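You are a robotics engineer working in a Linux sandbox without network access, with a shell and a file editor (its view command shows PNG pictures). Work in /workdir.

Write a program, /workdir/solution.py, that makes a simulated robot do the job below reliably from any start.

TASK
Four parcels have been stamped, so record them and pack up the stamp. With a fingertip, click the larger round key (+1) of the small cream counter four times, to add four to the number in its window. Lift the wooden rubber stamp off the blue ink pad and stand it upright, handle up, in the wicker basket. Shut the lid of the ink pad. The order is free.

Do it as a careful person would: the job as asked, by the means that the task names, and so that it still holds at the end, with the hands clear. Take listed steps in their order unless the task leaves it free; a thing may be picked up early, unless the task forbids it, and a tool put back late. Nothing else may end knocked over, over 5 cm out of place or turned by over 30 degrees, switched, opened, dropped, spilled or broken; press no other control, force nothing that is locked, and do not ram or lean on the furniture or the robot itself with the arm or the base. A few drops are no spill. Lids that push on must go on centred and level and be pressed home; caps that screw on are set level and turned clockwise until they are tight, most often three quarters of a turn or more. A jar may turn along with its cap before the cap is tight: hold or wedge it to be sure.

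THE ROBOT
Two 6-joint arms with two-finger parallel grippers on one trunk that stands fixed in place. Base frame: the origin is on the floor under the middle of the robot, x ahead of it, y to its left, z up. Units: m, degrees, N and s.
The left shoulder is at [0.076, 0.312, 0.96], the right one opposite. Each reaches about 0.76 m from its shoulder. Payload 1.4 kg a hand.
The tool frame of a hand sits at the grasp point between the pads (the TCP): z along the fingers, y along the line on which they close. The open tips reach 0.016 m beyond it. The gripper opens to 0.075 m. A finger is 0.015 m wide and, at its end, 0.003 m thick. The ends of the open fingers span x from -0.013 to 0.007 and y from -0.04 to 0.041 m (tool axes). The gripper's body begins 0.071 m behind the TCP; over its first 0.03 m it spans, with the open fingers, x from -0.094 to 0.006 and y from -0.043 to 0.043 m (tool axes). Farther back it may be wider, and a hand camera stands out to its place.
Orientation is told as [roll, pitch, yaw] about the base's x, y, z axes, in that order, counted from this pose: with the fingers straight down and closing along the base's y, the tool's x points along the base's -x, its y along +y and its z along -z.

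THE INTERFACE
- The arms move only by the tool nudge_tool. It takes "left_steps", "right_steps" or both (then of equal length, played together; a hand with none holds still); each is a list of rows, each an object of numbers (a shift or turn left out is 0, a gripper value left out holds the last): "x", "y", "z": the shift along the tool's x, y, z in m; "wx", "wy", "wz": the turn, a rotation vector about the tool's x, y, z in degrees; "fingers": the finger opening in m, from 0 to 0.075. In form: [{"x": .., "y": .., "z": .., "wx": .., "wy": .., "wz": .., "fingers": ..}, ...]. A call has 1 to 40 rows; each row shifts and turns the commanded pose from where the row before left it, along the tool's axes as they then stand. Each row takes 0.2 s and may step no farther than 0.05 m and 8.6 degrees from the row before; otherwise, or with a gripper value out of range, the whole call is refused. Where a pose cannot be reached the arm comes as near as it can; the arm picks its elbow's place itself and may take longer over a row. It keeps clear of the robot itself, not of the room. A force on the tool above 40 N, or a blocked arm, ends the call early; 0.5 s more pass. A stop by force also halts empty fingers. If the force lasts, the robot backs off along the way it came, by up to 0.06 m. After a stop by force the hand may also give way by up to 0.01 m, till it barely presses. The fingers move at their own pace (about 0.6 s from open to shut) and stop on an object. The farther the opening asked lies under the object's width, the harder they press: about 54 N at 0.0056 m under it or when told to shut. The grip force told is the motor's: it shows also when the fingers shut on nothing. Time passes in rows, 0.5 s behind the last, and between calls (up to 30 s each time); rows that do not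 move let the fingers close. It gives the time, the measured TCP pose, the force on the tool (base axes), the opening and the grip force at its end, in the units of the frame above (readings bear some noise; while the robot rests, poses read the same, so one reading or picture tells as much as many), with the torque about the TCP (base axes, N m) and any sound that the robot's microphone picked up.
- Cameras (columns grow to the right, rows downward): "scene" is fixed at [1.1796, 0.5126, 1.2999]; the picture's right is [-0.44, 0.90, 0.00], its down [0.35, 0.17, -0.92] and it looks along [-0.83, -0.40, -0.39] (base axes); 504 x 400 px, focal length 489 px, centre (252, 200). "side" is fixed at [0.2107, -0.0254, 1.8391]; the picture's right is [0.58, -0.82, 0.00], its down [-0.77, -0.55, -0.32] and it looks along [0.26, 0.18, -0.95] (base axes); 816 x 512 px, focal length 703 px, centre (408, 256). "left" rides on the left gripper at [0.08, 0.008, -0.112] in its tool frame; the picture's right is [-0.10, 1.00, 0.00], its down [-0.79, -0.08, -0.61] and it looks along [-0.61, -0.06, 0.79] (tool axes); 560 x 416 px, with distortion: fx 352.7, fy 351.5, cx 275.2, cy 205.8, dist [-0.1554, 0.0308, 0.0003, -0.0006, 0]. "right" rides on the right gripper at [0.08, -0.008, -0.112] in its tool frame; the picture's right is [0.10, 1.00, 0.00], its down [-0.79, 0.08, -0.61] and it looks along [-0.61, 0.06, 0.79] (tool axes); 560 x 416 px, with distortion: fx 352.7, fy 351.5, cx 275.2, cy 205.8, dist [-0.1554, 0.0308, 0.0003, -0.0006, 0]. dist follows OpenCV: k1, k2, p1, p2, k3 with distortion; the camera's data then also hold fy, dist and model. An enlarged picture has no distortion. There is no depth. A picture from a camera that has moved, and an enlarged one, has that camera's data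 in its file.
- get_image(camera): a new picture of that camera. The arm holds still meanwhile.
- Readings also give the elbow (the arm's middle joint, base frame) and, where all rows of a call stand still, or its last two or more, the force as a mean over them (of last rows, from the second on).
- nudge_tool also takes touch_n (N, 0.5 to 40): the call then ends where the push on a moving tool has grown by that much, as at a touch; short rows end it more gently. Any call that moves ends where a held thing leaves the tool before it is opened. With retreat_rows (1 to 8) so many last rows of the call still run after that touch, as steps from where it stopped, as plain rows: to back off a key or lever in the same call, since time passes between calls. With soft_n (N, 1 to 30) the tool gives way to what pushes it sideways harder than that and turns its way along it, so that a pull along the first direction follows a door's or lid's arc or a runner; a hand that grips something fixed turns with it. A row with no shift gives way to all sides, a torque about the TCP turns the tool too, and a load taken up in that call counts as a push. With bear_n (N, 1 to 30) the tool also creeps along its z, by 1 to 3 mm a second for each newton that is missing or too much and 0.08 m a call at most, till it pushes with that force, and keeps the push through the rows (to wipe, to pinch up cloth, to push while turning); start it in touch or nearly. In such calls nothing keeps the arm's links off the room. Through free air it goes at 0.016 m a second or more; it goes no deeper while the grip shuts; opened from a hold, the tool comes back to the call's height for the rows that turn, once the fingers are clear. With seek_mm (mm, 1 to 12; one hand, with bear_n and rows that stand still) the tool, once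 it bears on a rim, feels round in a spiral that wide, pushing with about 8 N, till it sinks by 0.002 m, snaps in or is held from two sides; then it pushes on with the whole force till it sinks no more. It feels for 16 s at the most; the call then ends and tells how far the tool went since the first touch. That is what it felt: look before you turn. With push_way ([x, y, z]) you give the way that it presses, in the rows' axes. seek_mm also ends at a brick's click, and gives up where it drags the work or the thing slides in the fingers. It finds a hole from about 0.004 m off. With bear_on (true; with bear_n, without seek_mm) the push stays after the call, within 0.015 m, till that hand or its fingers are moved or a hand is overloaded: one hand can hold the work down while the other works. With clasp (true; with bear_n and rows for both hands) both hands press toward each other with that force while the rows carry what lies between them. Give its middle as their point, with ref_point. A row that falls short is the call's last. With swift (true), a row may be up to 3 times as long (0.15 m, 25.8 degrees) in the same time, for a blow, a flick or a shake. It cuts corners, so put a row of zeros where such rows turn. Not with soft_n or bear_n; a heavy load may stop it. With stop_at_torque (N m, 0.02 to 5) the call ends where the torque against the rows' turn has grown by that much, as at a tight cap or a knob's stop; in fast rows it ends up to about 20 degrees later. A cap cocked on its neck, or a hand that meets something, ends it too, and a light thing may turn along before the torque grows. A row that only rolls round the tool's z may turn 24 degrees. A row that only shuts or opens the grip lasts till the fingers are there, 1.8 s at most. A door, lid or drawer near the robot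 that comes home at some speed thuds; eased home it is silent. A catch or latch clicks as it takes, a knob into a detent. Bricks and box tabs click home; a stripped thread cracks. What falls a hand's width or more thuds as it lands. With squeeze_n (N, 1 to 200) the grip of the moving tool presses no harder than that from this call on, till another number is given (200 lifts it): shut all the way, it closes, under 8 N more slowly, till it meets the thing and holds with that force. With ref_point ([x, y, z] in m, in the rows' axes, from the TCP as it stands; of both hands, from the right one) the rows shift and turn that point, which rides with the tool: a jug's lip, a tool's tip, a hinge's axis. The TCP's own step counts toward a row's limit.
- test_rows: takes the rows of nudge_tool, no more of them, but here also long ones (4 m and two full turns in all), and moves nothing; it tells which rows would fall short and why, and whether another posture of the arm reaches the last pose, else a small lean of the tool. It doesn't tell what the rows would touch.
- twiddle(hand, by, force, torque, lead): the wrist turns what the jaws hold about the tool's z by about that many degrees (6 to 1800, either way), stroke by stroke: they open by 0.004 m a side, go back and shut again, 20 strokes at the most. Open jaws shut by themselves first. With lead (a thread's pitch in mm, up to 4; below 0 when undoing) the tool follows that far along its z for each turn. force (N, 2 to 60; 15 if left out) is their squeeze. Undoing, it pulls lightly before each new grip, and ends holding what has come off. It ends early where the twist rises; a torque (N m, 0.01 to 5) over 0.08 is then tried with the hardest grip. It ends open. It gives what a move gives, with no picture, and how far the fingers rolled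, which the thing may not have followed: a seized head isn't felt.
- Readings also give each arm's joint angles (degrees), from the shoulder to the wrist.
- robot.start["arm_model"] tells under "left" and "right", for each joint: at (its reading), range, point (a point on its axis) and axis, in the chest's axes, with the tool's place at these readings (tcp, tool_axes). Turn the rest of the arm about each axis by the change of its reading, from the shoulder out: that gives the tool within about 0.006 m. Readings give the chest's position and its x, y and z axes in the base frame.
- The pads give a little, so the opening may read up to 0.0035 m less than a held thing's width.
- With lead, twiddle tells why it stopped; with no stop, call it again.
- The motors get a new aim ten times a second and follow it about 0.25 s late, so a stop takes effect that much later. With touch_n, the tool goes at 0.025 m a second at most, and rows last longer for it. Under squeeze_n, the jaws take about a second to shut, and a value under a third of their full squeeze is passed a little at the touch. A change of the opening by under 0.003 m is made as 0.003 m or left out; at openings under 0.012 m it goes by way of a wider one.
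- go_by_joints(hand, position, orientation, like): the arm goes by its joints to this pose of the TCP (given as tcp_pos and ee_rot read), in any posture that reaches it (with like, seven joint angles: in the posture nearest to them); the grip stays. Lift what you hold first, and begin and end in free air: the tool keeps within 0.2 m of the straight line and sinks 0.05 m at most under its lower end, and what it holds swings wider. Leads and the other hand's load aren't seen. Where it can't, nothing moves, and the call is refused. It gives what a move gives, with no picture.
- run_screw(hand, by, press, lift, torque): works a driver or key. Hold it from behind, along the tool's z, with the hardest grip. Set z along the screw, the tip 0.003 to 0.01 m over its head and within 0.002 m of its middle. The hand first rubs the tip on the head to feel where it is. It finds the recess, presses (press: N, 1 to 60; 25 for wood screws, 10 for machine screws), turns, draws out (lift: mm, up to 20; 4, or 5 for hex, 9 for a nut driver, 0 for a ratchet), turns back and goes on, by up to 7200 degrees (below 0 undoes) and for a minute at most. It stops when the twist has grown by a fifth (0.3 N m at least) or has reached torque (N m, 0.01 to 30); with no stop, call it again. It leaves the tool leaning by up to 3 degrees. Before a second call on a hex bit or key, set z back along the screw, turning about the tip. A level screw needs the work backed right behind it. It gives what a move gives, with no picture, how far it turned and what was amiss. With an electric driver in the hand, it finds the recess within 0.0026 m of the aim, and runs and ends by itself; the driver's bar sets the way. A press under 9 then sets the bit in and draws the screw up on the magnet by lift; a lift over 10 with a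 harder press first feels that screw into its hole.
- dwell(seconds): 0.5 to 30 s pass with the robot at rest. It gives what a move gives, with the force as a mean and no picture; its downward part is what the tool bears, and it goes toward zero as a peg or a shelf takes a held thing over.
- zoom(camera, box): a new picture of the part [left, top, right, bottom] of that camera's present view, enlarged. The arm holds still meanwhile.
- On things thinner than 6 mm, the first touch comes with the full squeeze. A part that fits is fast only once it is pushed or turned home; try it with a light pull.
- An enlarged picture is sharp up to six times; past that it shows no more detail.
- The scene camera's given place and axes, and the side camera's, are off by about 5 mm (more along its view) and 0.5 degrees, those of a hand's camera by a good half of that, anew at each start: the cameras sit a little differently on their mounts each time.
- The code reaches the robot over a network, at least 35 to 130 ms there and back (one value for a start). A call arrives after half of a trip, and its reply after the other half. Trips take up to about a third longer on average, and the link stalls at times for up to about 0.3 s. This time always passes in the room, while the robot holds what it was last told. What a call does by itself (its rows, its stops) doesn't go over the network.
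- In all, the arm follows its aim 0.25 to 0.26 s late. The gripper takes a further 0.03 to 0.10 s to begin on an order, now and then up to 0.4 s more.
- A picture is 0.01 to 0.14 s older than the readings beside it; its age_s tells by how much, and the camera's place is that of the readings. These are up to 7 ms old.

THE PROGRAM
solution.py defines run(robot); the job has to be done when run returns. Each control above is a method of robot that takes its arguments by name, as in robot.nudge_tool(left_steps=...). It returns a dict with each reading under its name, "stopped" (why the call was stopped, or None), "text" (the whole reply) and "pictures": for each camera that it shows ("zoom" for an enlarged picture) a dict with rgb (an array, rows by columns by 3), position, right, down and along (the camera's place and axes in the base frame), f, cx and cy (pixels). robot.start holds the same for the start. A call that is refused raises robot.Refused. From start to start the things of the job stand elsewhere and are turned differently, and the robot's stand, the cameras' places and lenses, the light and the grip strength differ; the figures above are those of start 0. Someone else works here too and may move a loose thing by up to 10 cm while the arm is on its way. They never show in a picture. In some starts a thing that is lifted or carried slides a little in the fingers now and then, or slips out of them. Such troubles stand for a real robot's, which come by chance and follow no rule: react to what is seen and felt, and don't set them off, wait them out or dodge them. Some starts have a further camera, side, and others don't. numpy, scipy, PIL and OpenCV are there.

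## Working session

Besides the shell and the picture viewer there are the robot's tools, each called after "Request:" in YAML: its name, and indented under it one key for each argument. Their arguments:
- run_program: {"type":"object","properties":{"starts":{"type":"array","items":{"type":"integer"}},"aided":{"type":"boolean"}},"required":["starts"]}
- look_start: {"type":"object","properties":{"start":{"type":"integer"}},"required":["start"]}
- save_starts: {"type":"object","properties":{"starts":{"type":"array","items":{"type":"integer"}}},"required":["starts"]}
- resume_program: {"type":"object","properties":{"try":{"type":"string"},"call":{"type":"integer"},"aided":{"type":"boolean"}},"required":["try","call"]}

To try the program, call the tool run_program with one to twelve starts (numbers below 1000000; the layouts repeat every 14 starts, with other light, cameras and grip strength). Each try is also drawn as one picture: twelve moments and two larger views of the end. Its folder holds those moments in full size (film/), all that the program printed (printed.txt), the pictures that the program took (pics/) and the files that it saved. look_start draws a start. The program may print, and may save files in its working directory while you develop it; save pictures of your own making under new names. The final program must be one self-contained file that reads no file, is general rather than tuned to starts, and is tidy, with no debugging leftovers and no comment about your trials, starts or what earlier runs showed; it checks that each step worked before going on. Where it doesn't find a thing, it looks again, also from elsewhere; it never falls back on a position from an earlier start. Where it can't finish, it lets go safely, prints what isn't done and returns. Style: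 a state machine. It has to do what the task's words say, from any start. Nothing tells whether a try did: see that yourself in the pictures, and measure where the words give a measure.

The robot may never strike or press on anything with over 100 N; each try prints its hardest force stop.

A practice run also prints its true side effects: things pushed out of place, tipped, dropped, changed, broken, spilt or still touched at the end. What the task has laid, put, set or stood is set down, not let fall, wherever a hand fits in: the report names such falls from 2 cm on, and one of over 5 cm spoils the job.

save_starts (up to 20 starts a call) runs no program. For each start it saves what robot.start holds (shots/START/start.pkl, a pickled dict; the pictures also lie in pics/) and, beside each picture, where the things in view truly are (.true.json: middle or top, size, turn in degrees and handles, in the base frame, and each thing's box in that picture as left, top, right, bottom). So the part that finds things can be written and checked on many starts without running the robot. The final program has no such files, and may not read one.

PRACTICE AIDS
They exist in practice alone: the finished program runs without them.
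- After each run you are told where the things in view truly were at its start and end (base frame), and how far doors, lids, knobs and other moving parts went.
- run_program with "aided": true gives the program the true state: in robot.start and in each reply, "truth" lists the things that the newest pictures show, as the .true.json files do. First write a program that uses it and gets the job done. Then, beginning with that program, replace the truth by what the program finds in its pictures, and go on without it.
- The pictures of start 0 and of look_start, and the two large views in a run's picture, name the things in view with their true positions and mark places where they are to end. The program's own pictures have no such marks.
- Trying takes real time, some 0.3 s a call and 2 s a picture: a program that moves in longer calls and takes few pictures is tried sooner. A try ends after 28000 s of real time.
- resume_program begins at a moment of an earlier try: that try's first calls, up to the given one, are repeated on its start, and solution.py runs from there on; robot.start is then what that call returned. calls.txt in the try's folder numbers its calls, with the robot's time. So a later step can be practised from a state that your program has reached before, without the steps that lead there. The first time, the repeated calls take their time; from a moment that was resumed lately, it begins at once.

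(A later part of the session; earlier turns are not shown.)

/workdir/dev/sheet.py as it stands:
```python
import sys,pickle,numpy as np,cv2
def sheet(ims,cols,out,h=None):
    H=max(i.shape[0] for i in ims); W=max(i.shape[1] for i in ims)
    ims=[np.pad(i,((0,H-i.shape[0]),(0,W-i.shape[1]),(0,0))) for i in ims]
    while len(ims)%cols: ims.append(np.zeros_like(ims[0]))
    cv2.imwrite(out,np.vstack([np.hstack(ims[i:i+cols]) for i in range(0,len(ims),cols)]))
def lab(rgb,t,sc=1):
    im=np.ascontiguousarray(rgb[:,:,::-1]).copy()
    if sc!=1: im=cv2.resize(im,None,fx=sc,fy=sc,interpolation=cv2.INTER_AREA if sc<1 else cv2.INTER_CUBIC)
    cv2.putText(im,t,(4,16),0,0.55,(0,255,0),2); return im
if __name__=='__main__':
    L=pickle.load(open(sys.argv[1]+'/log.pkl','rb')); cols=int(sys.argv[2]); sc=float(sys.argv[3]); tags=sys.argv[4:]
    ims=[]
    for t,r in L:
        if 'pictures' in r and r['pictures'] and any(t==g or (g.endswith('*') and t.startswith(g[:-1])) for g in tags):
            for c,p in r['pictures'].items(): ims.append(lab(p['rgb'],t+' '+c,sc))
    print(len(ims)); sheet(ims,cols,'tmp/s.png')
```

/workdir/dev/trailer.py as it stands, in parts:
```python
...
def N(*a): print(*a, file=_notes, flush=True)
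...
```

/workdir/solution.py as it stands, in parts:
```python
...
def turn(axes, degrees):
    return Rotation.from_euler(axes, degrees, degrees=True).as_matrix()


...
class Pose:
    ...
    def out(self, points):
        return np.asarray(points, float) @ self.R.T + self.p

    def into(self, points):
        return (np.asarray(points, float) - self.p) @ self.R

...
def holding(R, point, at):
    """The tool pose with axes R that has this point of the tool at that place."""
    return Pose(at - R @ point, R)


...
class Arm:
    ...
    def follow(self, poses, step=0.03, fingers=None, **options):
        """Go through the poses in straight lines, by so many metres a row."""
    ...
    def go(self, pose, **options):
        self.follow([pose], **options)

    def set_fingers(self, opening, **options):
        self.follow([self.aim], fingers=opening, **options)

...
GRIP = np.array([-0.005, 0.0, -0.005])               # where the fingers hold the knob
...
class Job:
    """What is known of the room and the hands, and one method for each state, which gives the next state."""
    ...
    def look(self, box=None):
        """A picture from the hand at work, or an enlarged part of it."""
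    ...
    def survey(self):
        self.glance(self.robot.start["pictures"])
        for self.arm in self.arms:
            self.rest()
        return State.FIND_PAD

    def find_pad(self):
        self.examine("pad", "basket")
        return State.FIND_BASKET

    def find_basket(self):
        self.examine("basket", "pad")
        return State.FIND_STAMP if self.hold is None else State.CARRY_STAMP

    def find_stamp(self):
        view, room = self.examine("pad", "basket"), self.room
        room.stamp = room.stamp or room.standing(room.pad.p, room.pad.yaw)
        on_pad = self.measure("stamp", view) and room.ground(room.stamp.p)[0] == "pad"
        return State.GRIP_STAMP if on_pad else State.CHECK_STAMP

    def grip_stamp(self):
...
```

```bash
cd /workdir && cat src/h_job.py
```

```text
# ---------------------------------------------------------------- the job

CLICKS = 4
LID_SHUT = 4.0                   # a lid that is fitted at less than this angle is shut
KEY_STEP = 0.0015                # quicker steps set the finger swinging, and the key counts twice
OVER_KEY = 0.085                 # from this high the camera sees the window past the fingers


class State(Enum):
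    SURVEY = auto()
    FIND_PAD = auto()
    FIND_BASKET = auto()
    FIND_STAMP = auto()
    GRIP_STAMP = auto()
    CARRY_STAMP = auto()
    SET_STAMP = auto()
    CHECK_STAMP = auto()
    GIVE_UP_STAMP = auto()
    CHECK_LID = auto()
    SHUT_LID = auto()
    FIND_COUNTER = auto()
    READ_COUNTER = auto()
    CLICK_KEY = auto()
    PARK = auto()
    DONE = auto()


class Job:
    """What is known of the room and the hands, and one method for each state, which gives the next state."""

    def __init__(self, robot):
        self.robot = robot
        self.arms = [Arm(robot, side) for side in ("left", "right")]
        self.lens = None                 # the last whole view of the hand at work
        self.room = Room()
        self.confirmed = set()           # the things that a hand's camera has seen
        self.hold = None                 # the stamp in the tool frame while it is held
        self.taken_at = None             # the tool's pose when it gripped the stamp
        self.first_number = None         # in the counter's window
        self.added = 0
        self.stamp_packed = self.lid_shut = False

    # ---- moving

    def nearest_arm(self, *places):
        return min(self.arms, key=lambda arm: max(np.linalg.norm((place - arm.points[0])[:2]) for place in places))

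    def use(self, arm):
        """Go on with this arm, unless the one at work holds the stamp."""
        if arm is not self.arm and self.hold is None:
            self.rest()
            self.arm = arm

    def rest(self):
        side = np.sign(self.arm.points[0, 1])
        self.travel(Pose(np.array([0.28, side * 0.38, TABLE + 0.25]), leaning(15, side * 15)))

    def travel(self, goal, fingers=None):
        """Take the hand to the goal through free air, over the things where they are in the way."""
        arm = self.arm
        balls = hand_balls(max(arm.gap, fingers or 0))
        balls = balls if self.hold is None else np.vstack([balls, carried_balls(self.hold)])
        needed = min(0.03, *self.room.clearance([arm.aim, goal], balls)) - 0.003
        path = arm.swing(arm.aim, goal)
        if self.room.clearance(path, balls).min() < needed:
            stops = [arm.aim, self.raised(arm.aim), self.raised(goal), goal]
            path = [pose for a, b in zip(stops, stops[1:]) for pose in arm.swing(a, b)]
        arm.follow(path, fingers=fingers)

    def raised(self, pose):
        return pose if pose.p[2] >= CARRY_HEIGHT else self.arm.moved_to(pose, np.append(pose.p[:2], CARRY_HEIGHT))

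    # ---- looking

    def glance(self, pictures):
        """Note where the fixed cameras show the things that no hand has seen."""
        views = [View.of(pictures[camera]) for camera in ("scene", "side") if camera in pictures]
        for name in ("counter", "pad", "basket"):
            if name not in self.confirmed:
                seen = best_of([seen for view in views for seen in FINDERS[name](view, self.room).anywhere()], 0.45)
                if seen:
                    setattr(self.room, name, seen.pose)

    def look(self, box=None):
        """A picture from the hand at work, or an enlarged part of it."""
        arm = self.arm
        if box is None:
            picture = self.robot.get_image(camera=arm.side)["pictures"][arm.side]
        else:
            picture = self.robot.zoom(camera=arm.side, box=box)["pictures"]["zoom"]
        arm.pose = camera_of(picture) @ arm.given_mount.inverse() @ arm.error
        view = View.of(picture).riding(arm, self.hold)
        if box is None:
            self.lens = view
            if arm.gap > OPEN - 0.001 and arm.mount_support < 0.85:
                align_camera(view)
        return view.riding(arm, self.hold)

    def look_closer(self, point, radius):
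        """An enlarged picture of what lies within the radius of the point."""
        view = self.lens.riding(self.arm)
        half = np.minimum(radius * view.scale(point) / view.size[1], 0.5) * view.size
        middle = np.clip(view.project(point), half, view.size - half)
        return self.look([int(edge) for edge in (*(middle - half), *(middle + half))])

    def note(self, name, seen):
        """Take over a hand's sighting of a thing, and what it shows of the hand's own pose."""
        if seen:
            setattr(self.room, name, seen.pose)
            self.room.lid = seen.lid
            self.confirmed.add(name)
            if name != "basket":
                self.arm.correct(seen.error.inverse() @ self.arm.pose)
        return seen is not None

    def finder(self, name, view):
        return FINDERS[name](view.riding(self.arm, self.hold), self.room)

    def measure(self, name, view):
        """Find the thing in the view, near its last place or else anywhere."""
        return self.note(name, self.finder(name, view).find(getattr(self.room, name)))

    def remeasure(self, name, view, enough):
        """Fit the thing once more; it has to be where it was."""
        before = getattr(self.room, name)
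        if not self.note(name, best_of(self.finder(name, view).near(before), enough)):
            raise Trouble(f"the {name} is not where it was")
        if np.linalg.norm(getattr(self.room, name).p - before.p) > 0.025:
            raise Trouble(f"the {name} has moved")

    def middle(self, name):
        return getattr(self.room, name).out(FINDERS[name].middle)

    def face(self, place, viewpoint):
        """A view with the place at this point of the tool frame, or farther up the picture to see past a held stamp."""
        unaligned = self.hold is None and self.arm.mount_support < 0.7
        pose = self.arm.pointing(viewpoint if self.hold is None else viewpoint * UP, place)
        self.travel(pose, OPEN if unaligned else None)
        return self.look()

    def inspect(self, name):
        """Look at the thing from close by until it is where the look was aimed. Gives that view, or None."""
        for _ in range(3):
            aimed = self.middle(name)
            view = self.face(aimed, FINDERS[name].viewpoint)
            if not self.measure(name, view):
                break
            if np.linalg.norm(self.middle(name) - aimed) < 0.03:
                return view
        return None

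    def likely_places(self, name):
        """Where the thing was, where the fixed cameras show it now, and then all along the table."""
        places = grid((0.42, 0.56), np.arange(-0.55, 0.4, 0.18), [TABLE + 0.04])
        if getattr(self.room, name):
            yield self.middle(name)
        self.rest()
        self.confirmed.discard(name)
        self.glance({camera: self.robot.get_image(camera=camera)["pictures"][camera]
                     for camera in ("scene", "side") if camera in self.robot.start["pictures"]})
        if getattr(self.room, name):
            yield self.middle(name)
            places = sorted(places, key=lambda place: np.linalg.norm(place - self.middle(name)))
        yield from places

    def examine(self, name, *others):
        """Measure the thing with the hand that is nearest to it and to the others, searching for it if need be."""
        def nearest_arm(place):
            return self.nearest_arm(place, *(self.middle(other) for other in others if getattr(self.room, other)))

        def inspected():
            self.use(nearest_arm(self.middle(name)))
            return self.inspect(name)

        view = inspected() if name in self.confirmed else None
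        places = self.likely_places(name)
        while view is None:
            place = next(places, None)
            if place is None:
                raise Missing(f"the {name} is nowhere to be seen")
            self.use(nearest_arm(place))
            if self.arm.reaches([holding(leaning(45, self.arm.heading(place)), WIDE * UP, place)], 35.0)[0]:
                view = inspected() if self.measure(name, self.face(place, WIDE)) else None
        return view

    # ---- the stamp

    def survey(self):
        self.glance(self.robot.start["pictures"])
        for self.arm in self.arms:
            self.rest()
        return State.FIND_PAD

    def find_pad(self):
        self.examine("pad", "basket")
        return State.FIND_BASKET

    def find_basket(self):
        self.examine("basket", "pad")
        return State.FIND_STAMP if self.hold is None else State.CARRY_STAMP

    def find_stamp(self):
        view, room = self.examine("pad", "basket"), self.room
        room.stamp = room.stamp or room.standing(room.pad.p, room.pad.yaw)
        on_pad = self.measure("stamp", view) and room.ground(room.stamp.p)[0] == "pad"
        return State.GRIP_STAMP if on_pad else State.CHECK_STAMP

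    def grip_stamp(self):
        arm, room = self.arm, self.room
        grip = plan_grip(arm, room)
        self.travel(arm.moved_to(grip, backed(grip, 0.05).p), GRIP_OPENING)
        for _ in range(4):
            self.remeasure("stamp", self.look(), 0.6)
            grip = holding(grip.R, GRIP, room.stamp.out(KNOB))
            if np.linalg.norm(arm.pose.out(GRIP) - room.stamp.out(KNOB)) < 0.003:
                break
            arm.settle(grip, step=0.012)
        arm.set_fingers(0.0, squeeze_n=30)
        if abs(arm.gap - 2 * KNOB_RADIUS) > 0.006:
            raise Trouble("the fingers have not shut on the stamp's knob")
        self.taken_at, self.hold, room.stamp = arm.pose, arm.pose.inverse() @ room.stamp, None
        arm.follow([arm.moved_to(grip, grip.p + 0.04 * UP), self.raised(grip)], step=0.015)
        self.check_hold(self.look())
        return State.CARRY_STAMP

    def check_hold(self, view):
        """Measure how the stamp sits in the fingers."""
        if self.arm.gap < KNOB_RADIUS / 2:
            raise Trouble("the stamp has slipped out")
        self.hold = StampFinder(view.riding(self.arm), self.room).in_hand(self.hold) or self.hold

    def plan_in_basket(self):
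        pose, space = plan_set_down(self.arm, self.room, self.hold, basket_spots(self.room.basket))
        if space < 0:
            raise Trouble("there is no room for the hand in the basket")
        return pose

    def carry_stamp(self):
        """Bring the stamp to where the fingers point into the basket, and see that the basket is still there."""
        down = self.plan_in_basket()
        self.travel(self.arm.moved_to(down, backed(down, (down.p[2] - CARRY_HEIGHT) / down.R[2, 2]).p))
        view = self.look()
        self.check_hold(view)
        self.remeasure("basket", view, 0.62)
        return State.SET_STAMP

    def set_stamp(self):
        arm = self.arm
        down = self.plan_in_basket()
        arm.follow([self.raised(down), arm.moved_to(down, down.p + 0.07 * UP)], step=0.02)
        arm.settle(down.shifted(0.02 * UP), within=0.003)
        self.put_down(down)
        return State.CHECK_STAMP

    def put_down(self, down):
        """Lower the stamp until it stands, let go of it and draw the hand back."""
        arm = self.arm
        arm.follow(arm.ahead([down.shifted(0.004 * UP)]), step=0.004)
        arm.bear_down(0.004)
        arm.set_fingers(GRIP_OPENING)
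        self.part_with_stamp()
        clear = arm.moved_to(down, backed(down, 0.035).p + 0.005 * UP)
        arm.follow([clear, self.raised(clear)], step=0.02)

    def part_with_stamp(self):
        """Take note that the stamp has left the fingers; it is expected beneath them."""
        stamp, self.hold = self.arm.pose @ self.hold, None
        self.room.stamp = self.room.standing(stamp.p, stamp.yaw)

    def check_stamp(self):
        """Find the stamp upright, wherever it is; it is packed if the basket stands round it."""
        if not self.measure("basket", self.examine("stamp", "basket")):
            self.examine("basket", "stamp")
        self.stamp_packed = self.room.ground(self.room.stamp.p)[0] == "basket"
        return State.CHECK_LID if self.stamp_packed else State.GRIP_STAMP

    def give_up_stamp(self):
        """Stand a held stamp where it was taken from. The lid is shut all the same, unless something is on the ink."""
        if self.hold is not None:
            self.travel(self.taken_at.shifted(0.04 * UP))
            self.put_down(self.taken_at)
        return State.CHECK_LID if self.finder("pad", self.examine("pad")).is_bare() else State.FIND_COUNTER

    # ---- the lid

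    def check_lid(self):
        self.examine("pad")
        self.lid_shut = self.room.lid < LID_SHUT
        return State.FIND_COUNTER if self.lid_shut else State.SHUT_LID

    def shut_lid(self):
        room = self.room
        arm, way = plan_lid(sorted(self.arms, key=lambda arm: arm is not self.arm), room)
        if arm is not self.arm:
            self.use(arm)
            if not self.inspect("pad"):
                raise Trouble("the pad has moved")
            arm, way = plan_lid([arm], room)
        arm.set_fingers(0.0, squeeze_n=20)
        self.travel(lid_stroke(room, *way)[0][0])
        self.remeasure("pad", self.look(), 0.7)
        (above, behind, *stroke), end = lid_stroke(room, *way)
        arm.settle(above, within=0.004)
        arm.settle(behind, within=0.003, step=0.012)
        arm.follow(arm.ahead(stroke), step=0.005)
        room.lid = end
        if end < LID_SHUT:
            arm.bear_down(0.012)
        arm.go(arm.moved_to(stroke[-1], stroke[-1].p + 0.05 * UP))
        return State.CHECK_LID

    # ---- the counter

    def over_key(self, height):
        """The pose with the fingertip so high over the key."""
        key = self.room.counter.out(KEY)
        return holding(self.arm.pointing(TIP, key + OVER_KEY * UP, 13, 25.0).R, TIP, key + height * UP)

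    def look_at_counter(self):
        view = self.look_closer(self.middle("counter"), 0.055)
        self.remeasure("counter", view, 0.7)
        return view.riding(self.arm)

    def find_counter(self):
        self.examine("counter")
        self.arm.set_fingers(0.0, squeeze_n=20)
        self.travel(self.over_key(OVER_KEY))
        return State.READ_COUNTER

    def read_counter(self):
        """The window tells how much has been added, unless it is unreadable or far off the clicks that were heard."""
        for _ in range(3):
            number = read_number(self.look_at_counter(), self.room.counter)
            if number is not None:
                if self.first_number is None or abs(number - self.first_number - self.added) > 1:
                    self.first_number = number - self.added
                self.added = number - self.first_number
                break
            self.arm.go(self.arm.moved_to(self.arm.aim, self.arm.aim.p + 0.015 * UP))
        return State.CLICK_KEY if self.added < CLICKS else State.PARK

    def click_key(self):
        """Ease the key down until it clicks and a little farther, then leave it in one quick lift."""
        arm = self.arm
        for _ in range(4):
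            arm.settle(self.over_key(0.018), within=0.002, step=0.015)
            self.look_at_counter()
            if np.linalg.norm((arm.pose.out(TIP) - self.room.counter.out(KEY))[:2]) < 0.003:
                break
        else:
            raise Trouble("the fingertip does not come to rest over the key")
        arm.follow(arm.ahead([self.over_key(0.004)]), step=KEY_STEP)
        for _ in range(10):
            if "click" in arm.heard:
                break
            arm.go(arm.aim.shifted(-KEY_STEP * UP))
        self.added += "click" in arm.heard
        deeper = [arm.aim.shifted(-steps * KEY_STEP * UP) for steps in (1, 2, 2)]
        arm.follow(deeper + [deeper[-1].shifted(0.048 * UP), self.over_key(OVER_KEY)], step=0.049)
        return State.READ_COUNTER

    def park(self):
        self.rest()
        return State.DONE

    # ---- getting out of trouble

    def back_off(self):
        """Draw the hand back from whatever it was at; it keeps the stamp only if it holds it well."""
        arm = self.arm
        arm.read(self.robot.dwell(seconds=1.0))
        if self.hold is not None and arm.gap < KNOB_RADIUS / 2:
            self.part_with_stamp()
        if self.hold is None and 0.005 < arm.gap < GRIP_OPENING - 0.002:
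            arm.set_fingers(GRIP_OPENING)
        if arm.pose.p[2] < CARRY_HEIGHT - 0.01:
            clear = arm.aim if self.hold is not None else arm.moved_to(arm.aim, backed(arm.aim, 0.03).p)
            arm.follow([clear, self.raised(clear)], step=0.02)

    def report(self):
        missing = [text for text, done in (
            ("the stamp does not stand in the basket", self.stamp_packed),
            ("the lid of the ink pad is not shut", self.lid_shut),
            (f"{self.added} instead of {CLICKS} have been added to the counter", self.added == CLICKS)) if not done]
        print("Not done: " + "; ".join(missing) + "." if missing else "Done.")


# For each state: how often it may be entered, where to go on after a trouble in it, and where when it is given up.
RULES = {
    State.SURVEY: (2, State.SURVEY, State.FIND_PAD),
    State.FIND_PAD: (3, State.FIND_PAD, State.FIND_COUNTER),
    State.FIND_BASKET: (12, State.FIND_BASKET, State.GIVE_UP_STAMP),
    State.FIND_STAMP: (8, State.FIND_STAMP, State.GIVE_UP_STAMP),
    State.GRIP_STAMP: (6, State.FIND_BASKET, State.GIVE_UP_STAMP),
    State.CARRY_STAMP: (8, State.FIND_BASKET, State.GIVE_UP_STAMP),
    State.SET_STAMP: (5, State.FIND_BASKET, State.GIVE_UP_STAMP),
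    State.CHECK_STAMP: (8, State.CHECK_STAMP, State.GIVE_UP_STAMP),
    State.GIVE_UP_STAMP: (3, State.GIVE_UP_STAMP, State.DONE),
    State.CHECK_LID: (9, State.CHECK_LID, State.FIND_COUNTER),
    State.SHUT_LID: (7, State.CHECK_LID, State.FIND_COUNTER),
    State.FIND_COUNTER: (6, State.FIND_COUNTER, State.PARK),
    State.READ_COUNTER: (20, State.FIND_COUNTER, State.PARK),
    State.CLICK_KEY: (12, State.FIND_COUNTER, State.PARK),
    State.PARK: (3, State.PARK, State.DONE),
}


def run(robot):
    job, state = Job(robot), State.SURVEY
    entered = dict.fromkeys(State, 0)
    mishaps = (Trouble, robot.Refused, ValueError, cv2.error)
    while state is not State.DONE:
        turns, after_trouble, given_up = RULES[state]
        entered[state] += 1
        if entered[state] > turns:
            state = given_up
            continue
        try:
            state = getattr(job, state.name.lower())()
        except mishaps as mishap:
            print(f"{state.name}: {mishap}")
            with contextlib.suppress(*mishaps):
                job.back_off()
            state = given_up if isinstance(mishap, Missing) else after_trouble
    job.report()
```

```bash
cd /workdir && ls dev runs | head -120 && cat dev/trailer.py dev/env.py dev/inject.py dev/drop_mode.py dev/ends.py
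```

```text
dev:
a1.py
a2.py
a3.py
b1.py
b2.py
brief.sh
bundle.py
c1.py
c2.py
c3.py
c4.py
c5.py
c6.py
calls.py
d1.py
d2.py
data.py
digits_mode.py
drift_mode.py
drop_mode.py
ends.py
env.py
f1.py
g1.py
g2.py
geo.py
inject.py
kin.py
l1.py
l10.py
l11.py
l12.py
l2.py
l3.py
l4.py
l5.py
l6.py
l7.py
l8.py
l9.py
lid_mode.py
moved_mode.py
p1.py
pr.py
press_mode.py
q1.py
q10.py
q11.py
q12.py
q2.py
q3.py
q4.py
q5.py
q6.py
q7.py
q8.py
q9.py
s1.py
s2.py
s3.py
s4.py
s5.py
s6.py
s7.py
sheet.py
spy_mode.py
stamp_mode.py
table_mode.py
trailer.py
v1.py
v2.py
v3.py
w1.py
w2.py
w3.py
x1.py
x2.py
x3.py
xlib.py

runs:
003_start3
004_start3
005_start0
005_start1
006_start0
006_start1
006_start2
006_start4
007_start10
007_start11
007_start12
007_start13
007_start17
007_start5
007_start6
007_start7
007_start8
007_start9
008_start0
008_start5
009_start100
009_start101
009_start102
009_start103
009_start104
009_start105
009_start106
009_start107
010_start100
010_start104
011_start100
012_start104
012_start105
013_start0
013_start105
013_start107
014_start0
014_start105


# ======== dev trailer
import pickle as _pk, time as _time, traceback as _tb
_notes = open('notes.txt', 'w'); _LOG = []
np.set_printoptions(precision=1, suppress=True, linewidth=200)
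def N(*a): print(*a, file=_notes, flush=True)
class _Proxy:
    def __init__(s, r): s._r = r; s.start = r.start; s.Refused = r.Refused; s.n = 0; s.T = {}; s.t = 0; s._truth(r.start); _LOG.append(('start', {}, r.start))
    def _truth(s, r):
        for o in r.get('truth', []) or []:
            if 'centre' in o and o['name'] in ('row key of the counter', 'ink pad', 'rubber stamp', 'work basket', 'lid of the ink pad'):
                old = s.T.get(o['name'])
                if old and (np.linalg.norm(np.subtract(o['centre'], old['centre'])) > .003 or abs(o.get('tilt', 0) - old.get('tilt', 0)) > 2): N('   TRUE', o['name'], o['centre'], o.get('yaw'), o.get('tilt'), o.get('now', ''))
                s.T[o['name']] = o
        r['T'] = dict(s.T)
    def __getattr__(s, k):
        def call(**kw):
            r = getattr(s._r, k)(**kw); s.n += 1; s._truth(r); s.t = r.get('t', s.t)
            r2 = dict(r); r2['pictures'] = {c: dict(p, rgb=cv2.imencode('.png', p['rgb'])[1]) for c, p in (r.get('pictures') or {}).items()}
            _LOG.append((k, kw, r2))
            if r.get('stopped'): N('   STOP', s.n, r['stopped'])
            if r.get('heard'): N('   heard', s.n, r['heard'])
            return r
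        return call
def _wrap(cls, name, after):
    f = getattr(cls, name)
    def g(s, *a, **k):
        r = f(s, *a, **k); after(s, r, *a, **k); return r
    setattr(cls, name, g)
_P = [None]
def _err(arm): return 'err %s %s' % ((arm.error.out(WRIST) - WRIST) * 1000, Rotation.from_matrix(arm.error.R).as_rotvec(degrees=True))
def _note(s, r, name, seen):
    if not seen: N(' ', _P[0].n, name, 'NOT SEEN', _sup[-6:])
    else: N(' ', _P[0].n, s.arm.side[0], name, 'sup %.2f' % seen.support, seen.pose.p * 1000, 'yaw %.0f' % seen.pose.yaw, 'lid %.1f' % seen.lid if name == 'pad' else '', _err(s.arm), 'tip-key %s' % ((s.arm.pose.out(TIP) - seen.pose.out(KEY)) * 1000) if name == 'counter' else 'grip-knob %s' % ((GRIP - s.arm.pose.into(seen.pose.out(KNOB))) * 1000) if name == 'stamp' else '')
    _sup.clear()
_sup = []
_wrap(Job, 'note', _note)
_wrap(Finder, 'fit', lambda s, r, *a, **k: _sup.append(round(float(r.support), 2)))
_wrap(Job, 'check_hold', lambda s, r, v: N(' ', _P[0].n, 'hold knob', s.hold.out(KNOB) * 1000, 'axis', s.hold.R[:, 2] * 57.3, 'gap', s.arm.gap, 'sups', _sup[-3:]))
_wrap(StampFinder, 'in_hand', lambda s, r, h: r is None and N('   in_hand failed'))
_wrap(Job, 'glance', lambda s, r, p: N('  glance', *[(n, (getattr(s.room, n).p[:2] * 1000).round().tolist(), round(getattr(s.room, n).yaw)) for n in ('counter', 'pad', 'basket') if getattr(s.room, n)]))
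def _state(name):
    f = getattr(Job, name)
    def g(s):
        N(name.upper(), 'call', _P[0].n, 't', _P[0].t, 'cpu %.1f' % _time.process_time())
        try: return f(s)
        except Trouble as e: N('  TROUBLE', e, _sup[-4:]); raise
    setattr(Job, name, g)
for _s in State:
    if hasattr(Job, _s.name.lower()): _state(_s.name.lower())
_run = run
def run(robot):
    _P[0] = _Proxy(robot)
    try: _run(_P[0])
    except Exception: N(_tb.format_exc()); print('CRASH', _tb.format_exc()[-300:])
    finally:
        N('END call', _P[0].n, 't', _P[0].t, 'cpu %.1f' % _time.process_time()); _pk.dump(_LOG, open('log.pkl', 'wb'))
_rn = read_number
def read_number(view, counter):
    n = _rn(view, counter); N('   NUMBER', n); return n
_wrap(Job, 'plan_in_basket', lambda s, r: N('   spot', s.room.basket.into((r @ s.hold).p) * 1000, 'yaw %.0f' % (r @ s.hold).yaw, 'space %.0f' % (1000 * s.room.clearance([r], hand_balls(GRIP_OPENING), ['stamp'])[0])))
_pl = plan_lid
def plan_lid(arms, room):
    r = _pl(arms, room); N('   plan', r[0].side, np.array(r[1]) * [1, 1, 1000]); return r
import sys,glob,time,json,pickle,os; sys.path.insert(0,'dev')
for f in sorted(glob.glob('src/*.py')): exec(compile(open(f).read(),f,'exec'))
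from sheet import sheet,lab
from multiprocessing import Pool
cv2.setNumThreads(1)
np.set_printoptions(precision=2,suppress=True,linewidth=170)
def draw(im,view,parts,col=(0,255,0),merged=True,sc=1):
    w,n,_=outline_points(view,parts,merged,3)
    if len(w)==0: return
    for p in view.project(w@np.vstack(parts)): cv2.circle(im,tuple(int(v) for v in ((p+.5)*sc-.5)*16),10,col,-1,cv2.LINE_AA,4)
def truth(r):
    T=r['T']; o=T['ink pad']; pad=Pose.flat(*o['centre'][:2],o['yaw']+90)
    o=T['rubber stamp']; st=Pose.flat(*o['centre'][:2],o['yaw']+90,o['centre'][2]-.039)
    o=T['work basket']; b=Pose.flat(*o['centre'][:2],o['yaw'])
    k=T['row key of the counter']['centre']; c=Pose.flat(k[0]+.018,k[1]-.008,0)
    return Room(c,pad,T['lid of the ink pad']['now'],st,b)
SHOTS=sorted(glob.glob('shots/*'),key=lambda d:int(d.split('/')[1]))
def shot(d):
    s=pickle.load(open(d+'/start.pkl','rb')); T={}
    for f in glob.glob(d+'/pics/*.true.json'):
        for o in json.load(open(f))['things']:
            if 'centre' in o: T[o['name']]=o
    s['T']=T; return s
def u8(v): return v.rgb.astype(np.uint8)
def load(d):
    L=pickle.load(open(d+'/log.pkl','rb'))
    for k,kw,r in L[1:]:
        for p in r['pictures'].values(): p['rgb']=cv2.imdecode(p['rgb'],1)
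    return L
class Replay:
    class Refused(Exception): pass
    def __init__(s,L): s.L=L; s.start=L[0][2]; s.n=0
    def __getattr__(s,k):
        def call(**kw):
            s.n+=1; return s.L[s.n][2]
        return call
_LAY={}
def layout(start):
    k=start%14
    if k not in _LAY:
        T={}
        for d in SHOTS:
            if int(d.split('/')[1])%14==k:
                for f in glob.glob(d+'/pics/*.true.json'):
                    for o in json.load(open(f))['things']:
                        if 'centre' in o: T[o['name']]=o
        _LAY[k]=truth({'T':T})
    return replace(_LAY[k])
def startof(d): return int(d.rstrip('/').split('start')[-1])
def handviews(d):
    """(call, view) for all plain hand pictures of a run, with uncorrected arms"""
    L=load(d); rb=Replay(L); arms={s:Arm(rb,s) for s in ('left','right')}; out=[]
    for i,(k,kw,r) in enumerate(L[1:],1):
        if 'left_tcp_pos' in r:
            for a in arms.values(): a.read(r)
        if k=='get_image' and kw['camera'] in arms:
            import copy
            a=arms[kw['camera']]; p=r['pictures'][a.side]; a.pose=camera_of(p)@a.given_mount.inverse()
            v=View.of(p).riding(a)
            if a.gap>OPEN-.001 and a.mount_support<.85: align_camera(v)
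            out.append((i,v.riding(copy.copy(a))))
    return out

# ---- dev: let the stamp slip after so many carried rows
_J = []; _wrap(Job, 'survey', lambda s, r: _J.append(s))
_rng = np.random.default_rng(int(abs(1e4 * np.sum(np.random.default_rng().random(3)))))
_SLIP = [None]
def _nudge(s, **kw):
    job = _J[0] if _J else None; call = _Proxy.__getattr__(s, 'nudge_tool')
    if job and job.hold is not None and _SLIP[0] is not None and job.arm.gap > .02:
        key = job.arm.side + '_steps'; rows = kw[key]
        if _SLIP[0] < len(rows):
            k = _SLIP[0]; _SLIP[0] = None
            rows = rows[:k] + [dict(r, fingers=.042) for r in (rows[k:k + 3] + [{}] * 3)[:3]] + [dict(fingers=0.0)]
            r = call(**{key: rows}); r['stopped'] = 'slipped'; N('   SLIP at', np.array(r[job.arm.side + '_tcp_pos']) * 1000); return r
        _SLIP[0] -= len(rows)
    return call(**kw)
_Proxy.nudge_tool = _nudge
def _run(robot):
    job = Job(robot); job.survey(); job.find_basket(); job.find_stamp()
    for n in range(4):
        _SLIP[0] = int(_rng.integers(1, 22)); N('DROP ROW', _SLIP[0])
        try: job.grip_stamp(); job.carry_stamp(); job.set_stamp()
        except Trouble: pass
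        job.back_off(); job.hold = None; job.room.stamp = None
        p = job.arm.pose.p * [1, 1, 0] + [0, 0, TABLE + .04]
        job.face(p, WIDE)
        for c in ('scene', 'side'):
            if c in robot.start['pictures']: robot.get_image(camera=c)
        o = robot.T['rubber stamp']; N('LANDED', o); c = np.array(o['centre'])
        job.face(c, WIDE); job.face(c, .12 * UP); o = robot.T['rubber stamp']; N('LANDED2', o['centre'], o['yaw'], o.get('tilt'))
        if o.get('tilt', 0) > 8 or np.linalg.norm((c - job.room.basket.p)[:2]) < .07: break
        job.room.stamp = Pose.flat(*c[:2], o['yaw'] + 90, c[2] - .039); job.measure('stamp', job.lens)
# python3 dev/ends.py RUNINDEX -> tmp/s.png : first and last zoom of the counter for each start
import sys,glob,cv2,os; sys.path.insert(0,'dev')
from sheet import sheet,lab
ims=[]
for d in sorted(glob.glob(f'runs/{sys.argv[1]}_*')):
    z=sorted(glob.glob(d+'/pics/*zoom*.png'))
    for f in (z[0],z[-1]):
        im=cv2.imread(f)[:,:,::-1]; ims.append(lab(cv2.resize(im[::-1,::-1].copy(),(224,166),interpolation=cv2.INTER_AREA),d.split('start')[1],1))
sheet(ims,6,'tmp/s.png')
```

```bash
cd /workdir && python3 dev/ends.py 028; ls runs/028_start5603 runs/028_start5603/pics | head -60; head -50 runs/028_start5603/calls.txt | cut -c1-220
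```

```text
runs/028_start5603:
calls.txt
film
film.png
log.pkl
notes.txt
pics
printed.txt
solution.py

runs/028_start5603/pics:
000_left.json
000_left.png
000_right.json
000_right.png
000_scene.json
000_scene.png
000_side.json
000_side.png
005_right.json
005_right.png
008_right.json
008_right.png
010_right.json
010_right.png
012_right.json
012_right.png
015_right.json
015_right.png
017_right.json
017_right.png
024_right.json
024_right.png
028_right.json
028_right.png
030_right.json
030_right.png
038_right.json
038_right.png
041_right.json
041_right.png
043_right.json
043_right.png
046_right.json
046_right.png
049_scene.json
049_scene.png
050_side.json
050_side.png
052_right.json
052_right.png
055_right.json
055_right.png
058_right.json
058_right.png
061_right.json
061_right.png
064_right.json
064_right.png
066_right.json
1 5.0 s nudge_tool
2 8.6 s nudge_tool
3 12.9 s nudge_tool
4 12.9 s get_image
5 14.8 s nudge_tool
6 14.9 s get_image
7 18.3 s nudge_tool
8 18.4 s get_image
9 19.8 s nudge_tool
10 19.8 s get_image
11 23.2 s nudge_tool
12 23.3 s get_image
13 25.4 s nudge_tool
14 25.4 s get_image
15 27.4 s nudge_tool
16 28.1 s nudge_tool
17 28.9 s nudge_tool
18 29.7 s nudge_tool
19 30.5 s nudge_tool
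20 30.5 s get_image
21 32.9 s nudge_tool
22 35.5 s nudge_tool
23 35.6 s get_image
24 39.3 s nudge_tool
25 39.3 s get_image
26 41.9 s nudge_tool
27 43.4 s nudge_tool
28 45.0 s dwell
29 47.1 s nudge_tool
30 49.3 s nudge_tool
31 49.4 s get_image
32 52.9 s nudge_tool
33 52.9 s get_image
34 56.5 s nudge_tool
35 56.6 s get_image
36 63.9 s nudge_tool
37 64.0 s get_image
38 71.1 s nudge_tool
39 71.2 s get_image
40 71.3 s get_image
41 74.8 s nudge_tool
42 74.8 s get_image
43 80.5 s nudge_tool
44 80.6 s get_image
45 87.2 s nudge_tool
46 87.3 s get_image
47 93.1 s nudge_tool
48 93.2 s get_image
49 99.1 s nudge_tool
50 99.2 s get_image
```

View /workdir/tmp/s.png

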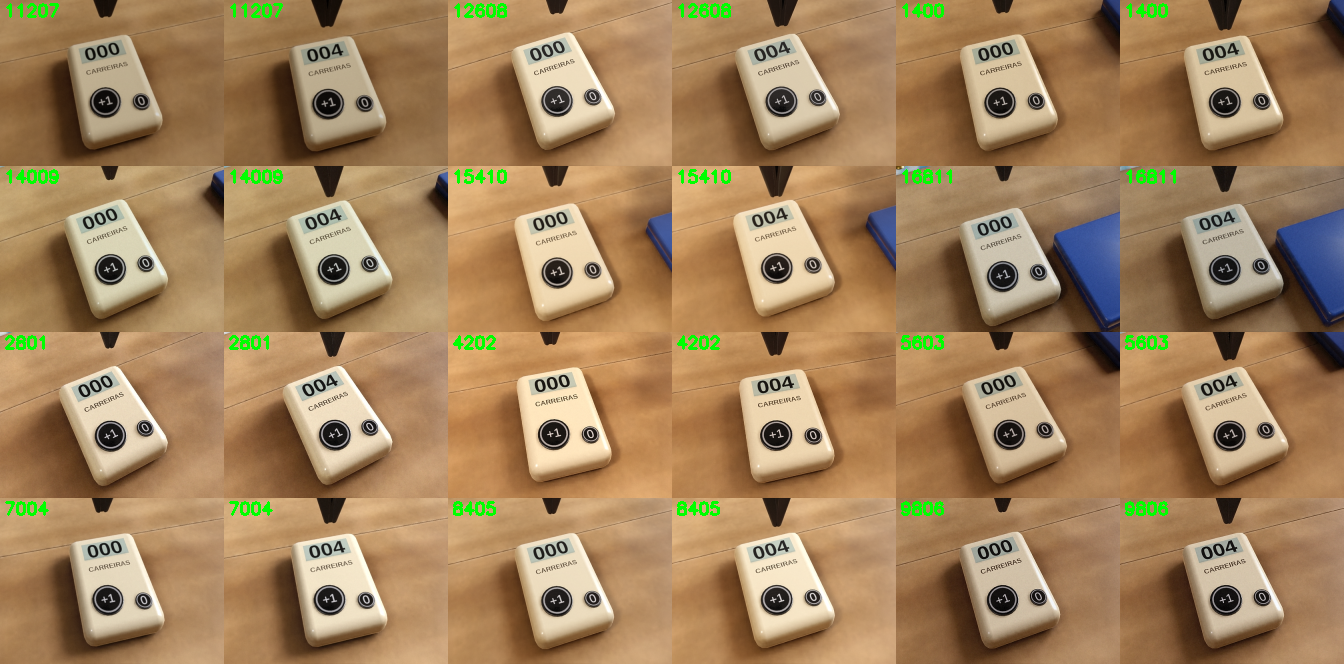

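```bash
cd /workdir && head -50 runs/028_start5603/notes.txt | cut -c1-200; cat dev/q12.py dev/sheet.py; cat runs/028_start5603/printed.txt
```

```text
SURVEY call 0 t 0 cpu 0.7
  glance ('counter', [463.0, 196.0], 0) ('pad', [510.0, 26.0], 0) ('basket', [463.0, -181.0], 29)
FIND_PAD call 2 t 8.6 cpu 2.7
  4 r pad sup 1.00 [502.7  42.6 780. ] yaw 7 lid 104.6 err [0.  0.  0.1] [-0.3 -0.2  0.1] 
  6 r pad sup 1.00 [508.5  36.6 780. ] yaw 7 lid 104.7 err [0.1 0.  0.3] [-0.6  0.2  0.2] 
FIND_BASKET call 6 t 14.8 cpu 3.4
  8 r basket sup 0.90 [ 458.4 -163.2  780. ] yaw -144  err [0.1 0.  0.3] [-0.6  0.2  0.2] 
  10 r basket sup 0.86 [ 459.2 -160.1  780. ] yaw -144  err [0.1 0.  0.3] [-0.6  0.2  0.2] 
FIND_STAMP call 10 t 19.8 cpu 4.4
  12 r pad sup 0.99 [507.7  35.8 780. ] yaw 7 lid 104.6 err [0.2 0.  0.5] [-0.8  0.2  0.3] 
  12 r stamp sup 0.90 [512.9  39.1 792. ] yaw 7  err [-0.4 -0.  -1. ] [-0.8 -0.8  0.3] grip-knob [  11.9    1.8 -112.4]
GRIP_STAMP call 12 t 23.2 cpu 4.9
  14 r stamp sup 0.88 [515.7  36.5 792. ] yaw 7  err [-0.3 -0.  -0.9] [-1.3 -0.7  0.5] grip-knob [ -4.5   5.1 -56.4]
  20 r stamp sup 0.94 [517.   36.2 792. ] yaw 6  err [-0.1  0.  -0.5] [-1.7 -1.2  0.7] grip-knob [-0.3  2.5 -0.3]
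  23 hold knob [-4.6 -2.7 -1. ] axis [-22.9  -1.8 -52.5] gap 0.0294 sups []
CARRY_STAMP call 23 t 35.5 cpu 6.2
   spot [-0. 10.  8.] yaw -40 space 22
  25 hold knob [-5.1 -2.7 -0.8] axis [-23.   -1.7 -52.4] gap 0.0294 sups []
  25 r basket sup 0.91 [ 467.4 -170.6  780. ] yaw -144  err [-0.1  0.  -0.5] [-1.7 -1.2  0.7] 
SET_STAMP call 25 t 39.3 cpu 6.7
   spot [ 0. 10.  8.] yaw -41 space 24
   STOP 27 stopped in row 3 (right hand): the held thing left the tool; the commanded pose is now the measured one
  TROUBLE the right hand did not get there: stopped in row 3 (right hand): the held thing left the tool; the commanded pose is now the measured one []
FIND_BASKET call 29 t 47.1 cpu 6.8
  31 r basket sup 0.88 [ 458.9 -159.   780. ] yaw -145  err [-0.1  0.  -0.5] [-1.7 -1.2  0.7] 
FIND_STAMP call 31 t 49.3 cpu 7.1
  33 r pad sup 0.98 [504.   36.7 780. ] yaw 7 lid 104.8 err [ 0.   0.  -0.2] [-1.1  0.6  0.4] 
  33 stamp NOT SEEN [0.0, 0.0, 0.52, 0.54, 0.36, 0.53]
CHECK_STAMP call 33 t 52.9 cpu 7.8
  35 stamp NOT SEEN [0.41, 0.49, 0.54, 0.52, 0.53, 0.49]
  37 stamp NOT SEEN [0.43, 0.56, 0.7, 0.53, 0.54, 0.47]
  glance ('counter', [463.0, 196.0], 0) ('pad', [504.0, 37.0], 7) ('basket', [459.0, -159.0], -145)
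  42 stamp NOT SEEN [0.41, 0.58, 0.64, 0.42, 0.53, 0.5]
  44 stamp NOT SEEN [0.5, 0.39, 0.64, 0.34, 0.59, 0.48]
  46 stamp NOT SEEN [0.23, 0.44, 0.46, 0.53, 0.51, 0.49]
  48 stamp NOT SEEN [0.55, 0.26, 0.42, 0.34, 0.52, 0.4]
  50 stamp NOT SEEN [0.5, 0.67, 0.49, 0.59, 0.58, 0.52]
  52 r stamp sup 0.74 [ 383.8 -140.6  788. ] yaw 93  err [ 0.   0.  -0.1] [-0.7  0.9  0.3] grip-knob [  -1.7 -219.1 -177.5]
  54 stamp NOT SEEN [0.44, 0.61, 0.54, 0.5, 0.46, 0.52]
  56 stamp NOT SEEN [0.56, 0.54, 0.0, 0.61, 0.51, 0.53]
  58 stamp NOT SEEN [0.0, 0.0]
  61 stamp NOT SEEN [0.55, 0.45, 0.32, 0.37, 0.26, 0.29]
  64 stamp NOT SEEN [0.0, 0.0]
  66 stamp NOT SEEN [0.0, 0.0]
  69 stamp NOT SEEN [0.0, 0.0]
  71 stamp NOT SEEN [0.0, 0.0]
  TROUBLE the stamp is nowhere to be seen []
GIVE_UP_STAMP call 72 t 149.0 cpu 48.4
  74 l pad sup 1.00 [510.1  32.6 780. ] yaw 4 lid 106.1 err [-0.  -0.  -0.1] [-1.2  0.1  0.3] 
CHECK_LID call 74 t 152.6 cpu 48.7
exec(open('dev/env.py').read())
d=sys.argv[1]; lo,hi=map(int,sys.argv[2:4]); L=load(d); ims=[]
for i,(k,kw,r) in enumerate(L):
    if lo<=i<=hi:
        if 'right_tcp_pos' in r: print(i,k,len(kw.get('right_steps',[])),r['t'],r['right_tcp_pos'],r['right_ee_rot'],r['right_contact_force'],r['right_finger_gap'],r['right_gripper_force'],r.get('heard'))
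        for c,p in r['pictures'].items(): ims.append(lab(p['rgb'],f'{i} {c}',.65))
        if r.get('stopped'): print([ {a:b for a,b in row.items() if abs(b)>0} for row in kw['right_steps']])
sheet(ims[:8],4,'tmp/s.png')
import sys,pickle,numpy as np,cv2
def sheet(ims,cols,out,h=None):
    H=max(i.shape[0] for i in ims); W=max(i.shape[1] for i in ims)
    ims=[np.pad(i,((0,H-i.shape[0]),(0,W-i.shape[1]),(0,0))) for i in ims]
    while len(ims)%cols: ims.append(np.zeros_like(ims[0]))
    cv2.imwrite(out,np.vstack([np.hstack(ims[i:i+cols]) for i in range(0,len(ims),cols)]))
def lab(rgb,t,sc=1):
    im=np.ascontiguousarray(rgb[:,:,::-1]).copy()
    if sc!=1: im=cv2.resize(im,None,fx=sc,fy=sc,interpolation=cv2.INTER_AREA if sc<1 else cv2.INTER_CUBIC)
    cv2.putText(im,t,(4,16),0,0.55,(0,255,0),2); return im
if __name__=='__main__':
    L=pickle.load(open(sys.argv[1]+'/log.pkl','rb')); cols=int(sys.argv[2]); sc=float(sys.argv[3]); tags=sys.argv[4:]
    ims=[]
    for t,r in L:
        if 'pictures' in r and r['pictures'] and any(t==g or (g.endswith('*') and t.startswith(g[:-1])) for g in tags):
            for c,p in r['pictures'].items(): ims.append(lab(p['rgb'],t+' '+c,sc))
    print(len(ims)); sheet(ims,cols,'tmp/s.png')
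SET_STAMP: the right hand did not get there: stopped in row 3 (right hand): the held thing left the tool; the commanded pose is now the measured one
CHECK_STAMP: the stamp is nowhere to be seen
Not done: the stamp does not stand in the basket.
```

```bash
cd /workdir && cat > dev/swing_mode.py <<'E'

def _tell(robot, job, tag):
    job.look(); o = robot.T['rubber stamp']; a = job.arm
    N(tag, 'tilt', o.get('tilt'), 'centre in tool', a.pose.into(o['centre']) * 1000, 'gap', a.gap, 'grip', [r for k, kw, r in _LOG if 'right_gripper_force' in r][-1][a.side + '_gripper_force'])
def _run(robot):
    job = Job(robot); job.survey(); job.find_pad(); job.find_basket(); job.find_stamp(); job.grip_stamp()
    a = job.arm; N(robot.T['rubber stamp']); _tell(robot, job, 'held')
    R = a.aim.R
    for lean in (45, 0):
        a.set_fingers(0.0, squeeze_n=30)
        a.go(holding(R @ turn('y', -lean), GRIP, a.aim.out(GRIP))); _tell(robot, job, 'leant')
        for s in (10, 5, 3, 2, 1):
            a.follow([a.aim] * 5, fingers=0.0, squeeze_n=s); _tell(robot, job, 'squeeze %d' % s)
E
cat src/*.py dev/trailer.py dev/swing_mode.py > solution.py
```

```text
(no output)
```

Request:
run_program:
  starts: [5603,3]
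  aided: true

```text
start 5603: the program ran to its end; ended at 62 s after 50 calls; force stops 0; side effects: stamp is still touched; stamp does not stay where it was left; picture: runs/029_start5603/film.png
truly, at the start (base frame, m): row key of the counter middle [0.442, 0.208, 0.8], slid to -0.0 (shut 0.0, open 0.002); rubber stamp middle [0.509, 0.03, 0.831], turned -90.0 degrees; work basket top [0.462, -0.176, 0.788], turned -152.0 degrees; lid of the ink pad middle [0.56, 0.03, 0.822], turned to 105.1 degrees (shut 0.0, open 180.0); zero key of the counter middle [0.436, 0.184, 0.8], slid to -0.0 (shut 0.0, open 0.002); row counter middle [0.46, 0.2, 0.79], turned -90.0 degrees; work basket middle [0.462, -0.176, 0.83], turned -152.0 degrees; ink pad middle [0.509, 0.03, 0.786], turned -90.0 degrees
truly, at the end (base frame, m): row key of the counter middle [0.442, 0.208, 0.8], slid to -0.0 (shut 0.0, open 0.002); rubber stamp middle [0.51, 0.031, 0.958], turned -89.0 degrees; work basket top [0.462, -0.176, 0.788], turned -152.0 degrees; lid of the ink pad middle [0.559, 0.031, 0.822], turned to 105.1 degrees (shut 0.0, open 180.0); ink pad middle [0.509, 0.031, 0.786], turned -90.0 degrees; zero key of the counter middle [0.436, 0.184, 0.8], slid to -0.0 (shut 0.0, open 0.002); row counter middle [0.46, 0.2, 0.79], turned -90.0 degrees; ball of ladder ribbon middle [0.713, -0.046, 0.833], turned 75.0 degrees; work basket middle [0.462, -0.176, 0.83], turned -152.0 degrees; spool of waxed cord middle [0.745, 0.056, 0.815], turned 153.0 degrees; slack turn of waxed cord middle [0.736, 0.105, 0.798]; wrapped ball of striped viscose middle [0.806, 0.014, 0.835], turned 73.0 degrees; ball of ladder ribbon middle [0.793, -0.077, 0.832], turned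 80.0 degrees; white peg cap middle [0.863, 0.022, 0.965], turned -88.0 degrees; roll of cotton twine middle [0.786, -0.163, 0.836], turned 79.0 degrees; thread-guide mast middle [0.863, -0.064, 0.896], turned -21.0 degrees
truly, parts that move: row key of the counter slides from 0 (shut) to 2 (open) mm: -0 at the start, -0 to -0 on the way, -0 at the end; lid of the ink pad turns from 0 (shut) to 180 (open) degrees: 105.1 at the start, 105.1 to 105.1 on the way, 105.1 at the end; zero key of the counter slides from 0 (shut) to 2 (open) mm: -0 at the start, -0 to -0 on the way, -0 at the end; lever of the button press turns from 0 (shut) to 62 (open) degrees: -0 at the start, -0 to -0 on the way, -0 at the end

start 3: the program ran to its end; ended at 64 s after 53 calls; force stops 0; side effects: stamp is still touched; stamp does not stay where it was left; picture: runs/029_start3/film.png
truly, at the start (base frame, m): row key of the counter middle [0.442, 0.208, 0.8], slid to -0.0 (shut 0.0, open 0.002); rubber stamp middle [0.509, 0.03, 0.831], turned -90.0 degrees; work basket top [0.462, -0.176, 0.788], turned -152.0 degrees; lid of the ink pad middle [0.56, 0.03, 0.822], turned to 105.1 degrees (shut 0.0, open 180.0); work basket middle [0.462, -0.176, 0.83], turned -152.0 degrees; ink pad middle [0.509, 0.03, 0.786], turned -90.0 degrees; zero key of the counter middle [0.436, 0.184, 0.8], slid to -0.0 (shut 0.0, open 0.002); lever of the button press middle [0.643, 0.582, 1.087], turned to -0.0 degrees (shut 0.0, open 62.0); row counter middle [0.46, 0.2, 0.79], turned -90.0 degrees
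truly, at the end (base frame, m): row key of the counter middle [0.442, 0.208, 0.8], slid to -0.0 (shut 0.0, open 0.002); rubber stamp middle [0.509, 0.031, 0.968], turned -89.0 degrees; work basket top [0.462, -0.176, 0.788], turned -152.0 degrees; lid of the ink pad middle [0.56, 0.03, 0.822], turned to 105.1 degrees (shut 0.0, open 180.0); ink pad middle [0.509, 0.03, 0.786], turned -90.0 degrees; zero key of the counter middle [0.436, 0.184, 0.8], slid to -0.0 (shut 0.0, open 0.002); row counter middle [0.46, 0.2, 0.79], turned -90.0 degrees; ball of ladder ribbon middle [0.713, -0.046, 0.833], turned 75.0 degrees; work basket middle [0.462, -0.176, 0.83], turned -152.0 degrees; spool of waxed cord middle [0.745, 0.056, 0.815], turned 153.0 degrees; slack turn of waxed cord middle [0.736, 0.105, 0.798]; wrapped ball of striped viscose middle [0.806, 0.014, 0.835], turned 73.0 degrees; ball of ladder ribbon middle [0.793, -0.077, 0.832], turned 80.0 degrees; white peg cap middle [0.863, 0.022, 0.965], turned -88.0 degrees; roll of cotton twine middle [0.786, -0.163, 0.836], turned 79.0 degrees; thread-guide mast middle [0.863, -0.064, 0.896], turned -21.0 degrees
truly, parts that move: row key of the counter slides from 0 (shut) to 2 (open) mm: -0 at the start, -0 to -0 on the way, -0 at the end; lid of the ink pad turns from 0 (shut) to 180 (open) degrees: 105.1 at the start, 105.1 to 105.1 on the way, 105.1 at the end; zero key of the counter slides from 0 (shut) to 2 (open) mm: -0 at the start, -0 to -0 on the way, -0 at the end; lever of the button press turns from 0 (shut) to 62 (open) degrees: -0 at the start, -0 to -0 on the way, -0 at the end
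```

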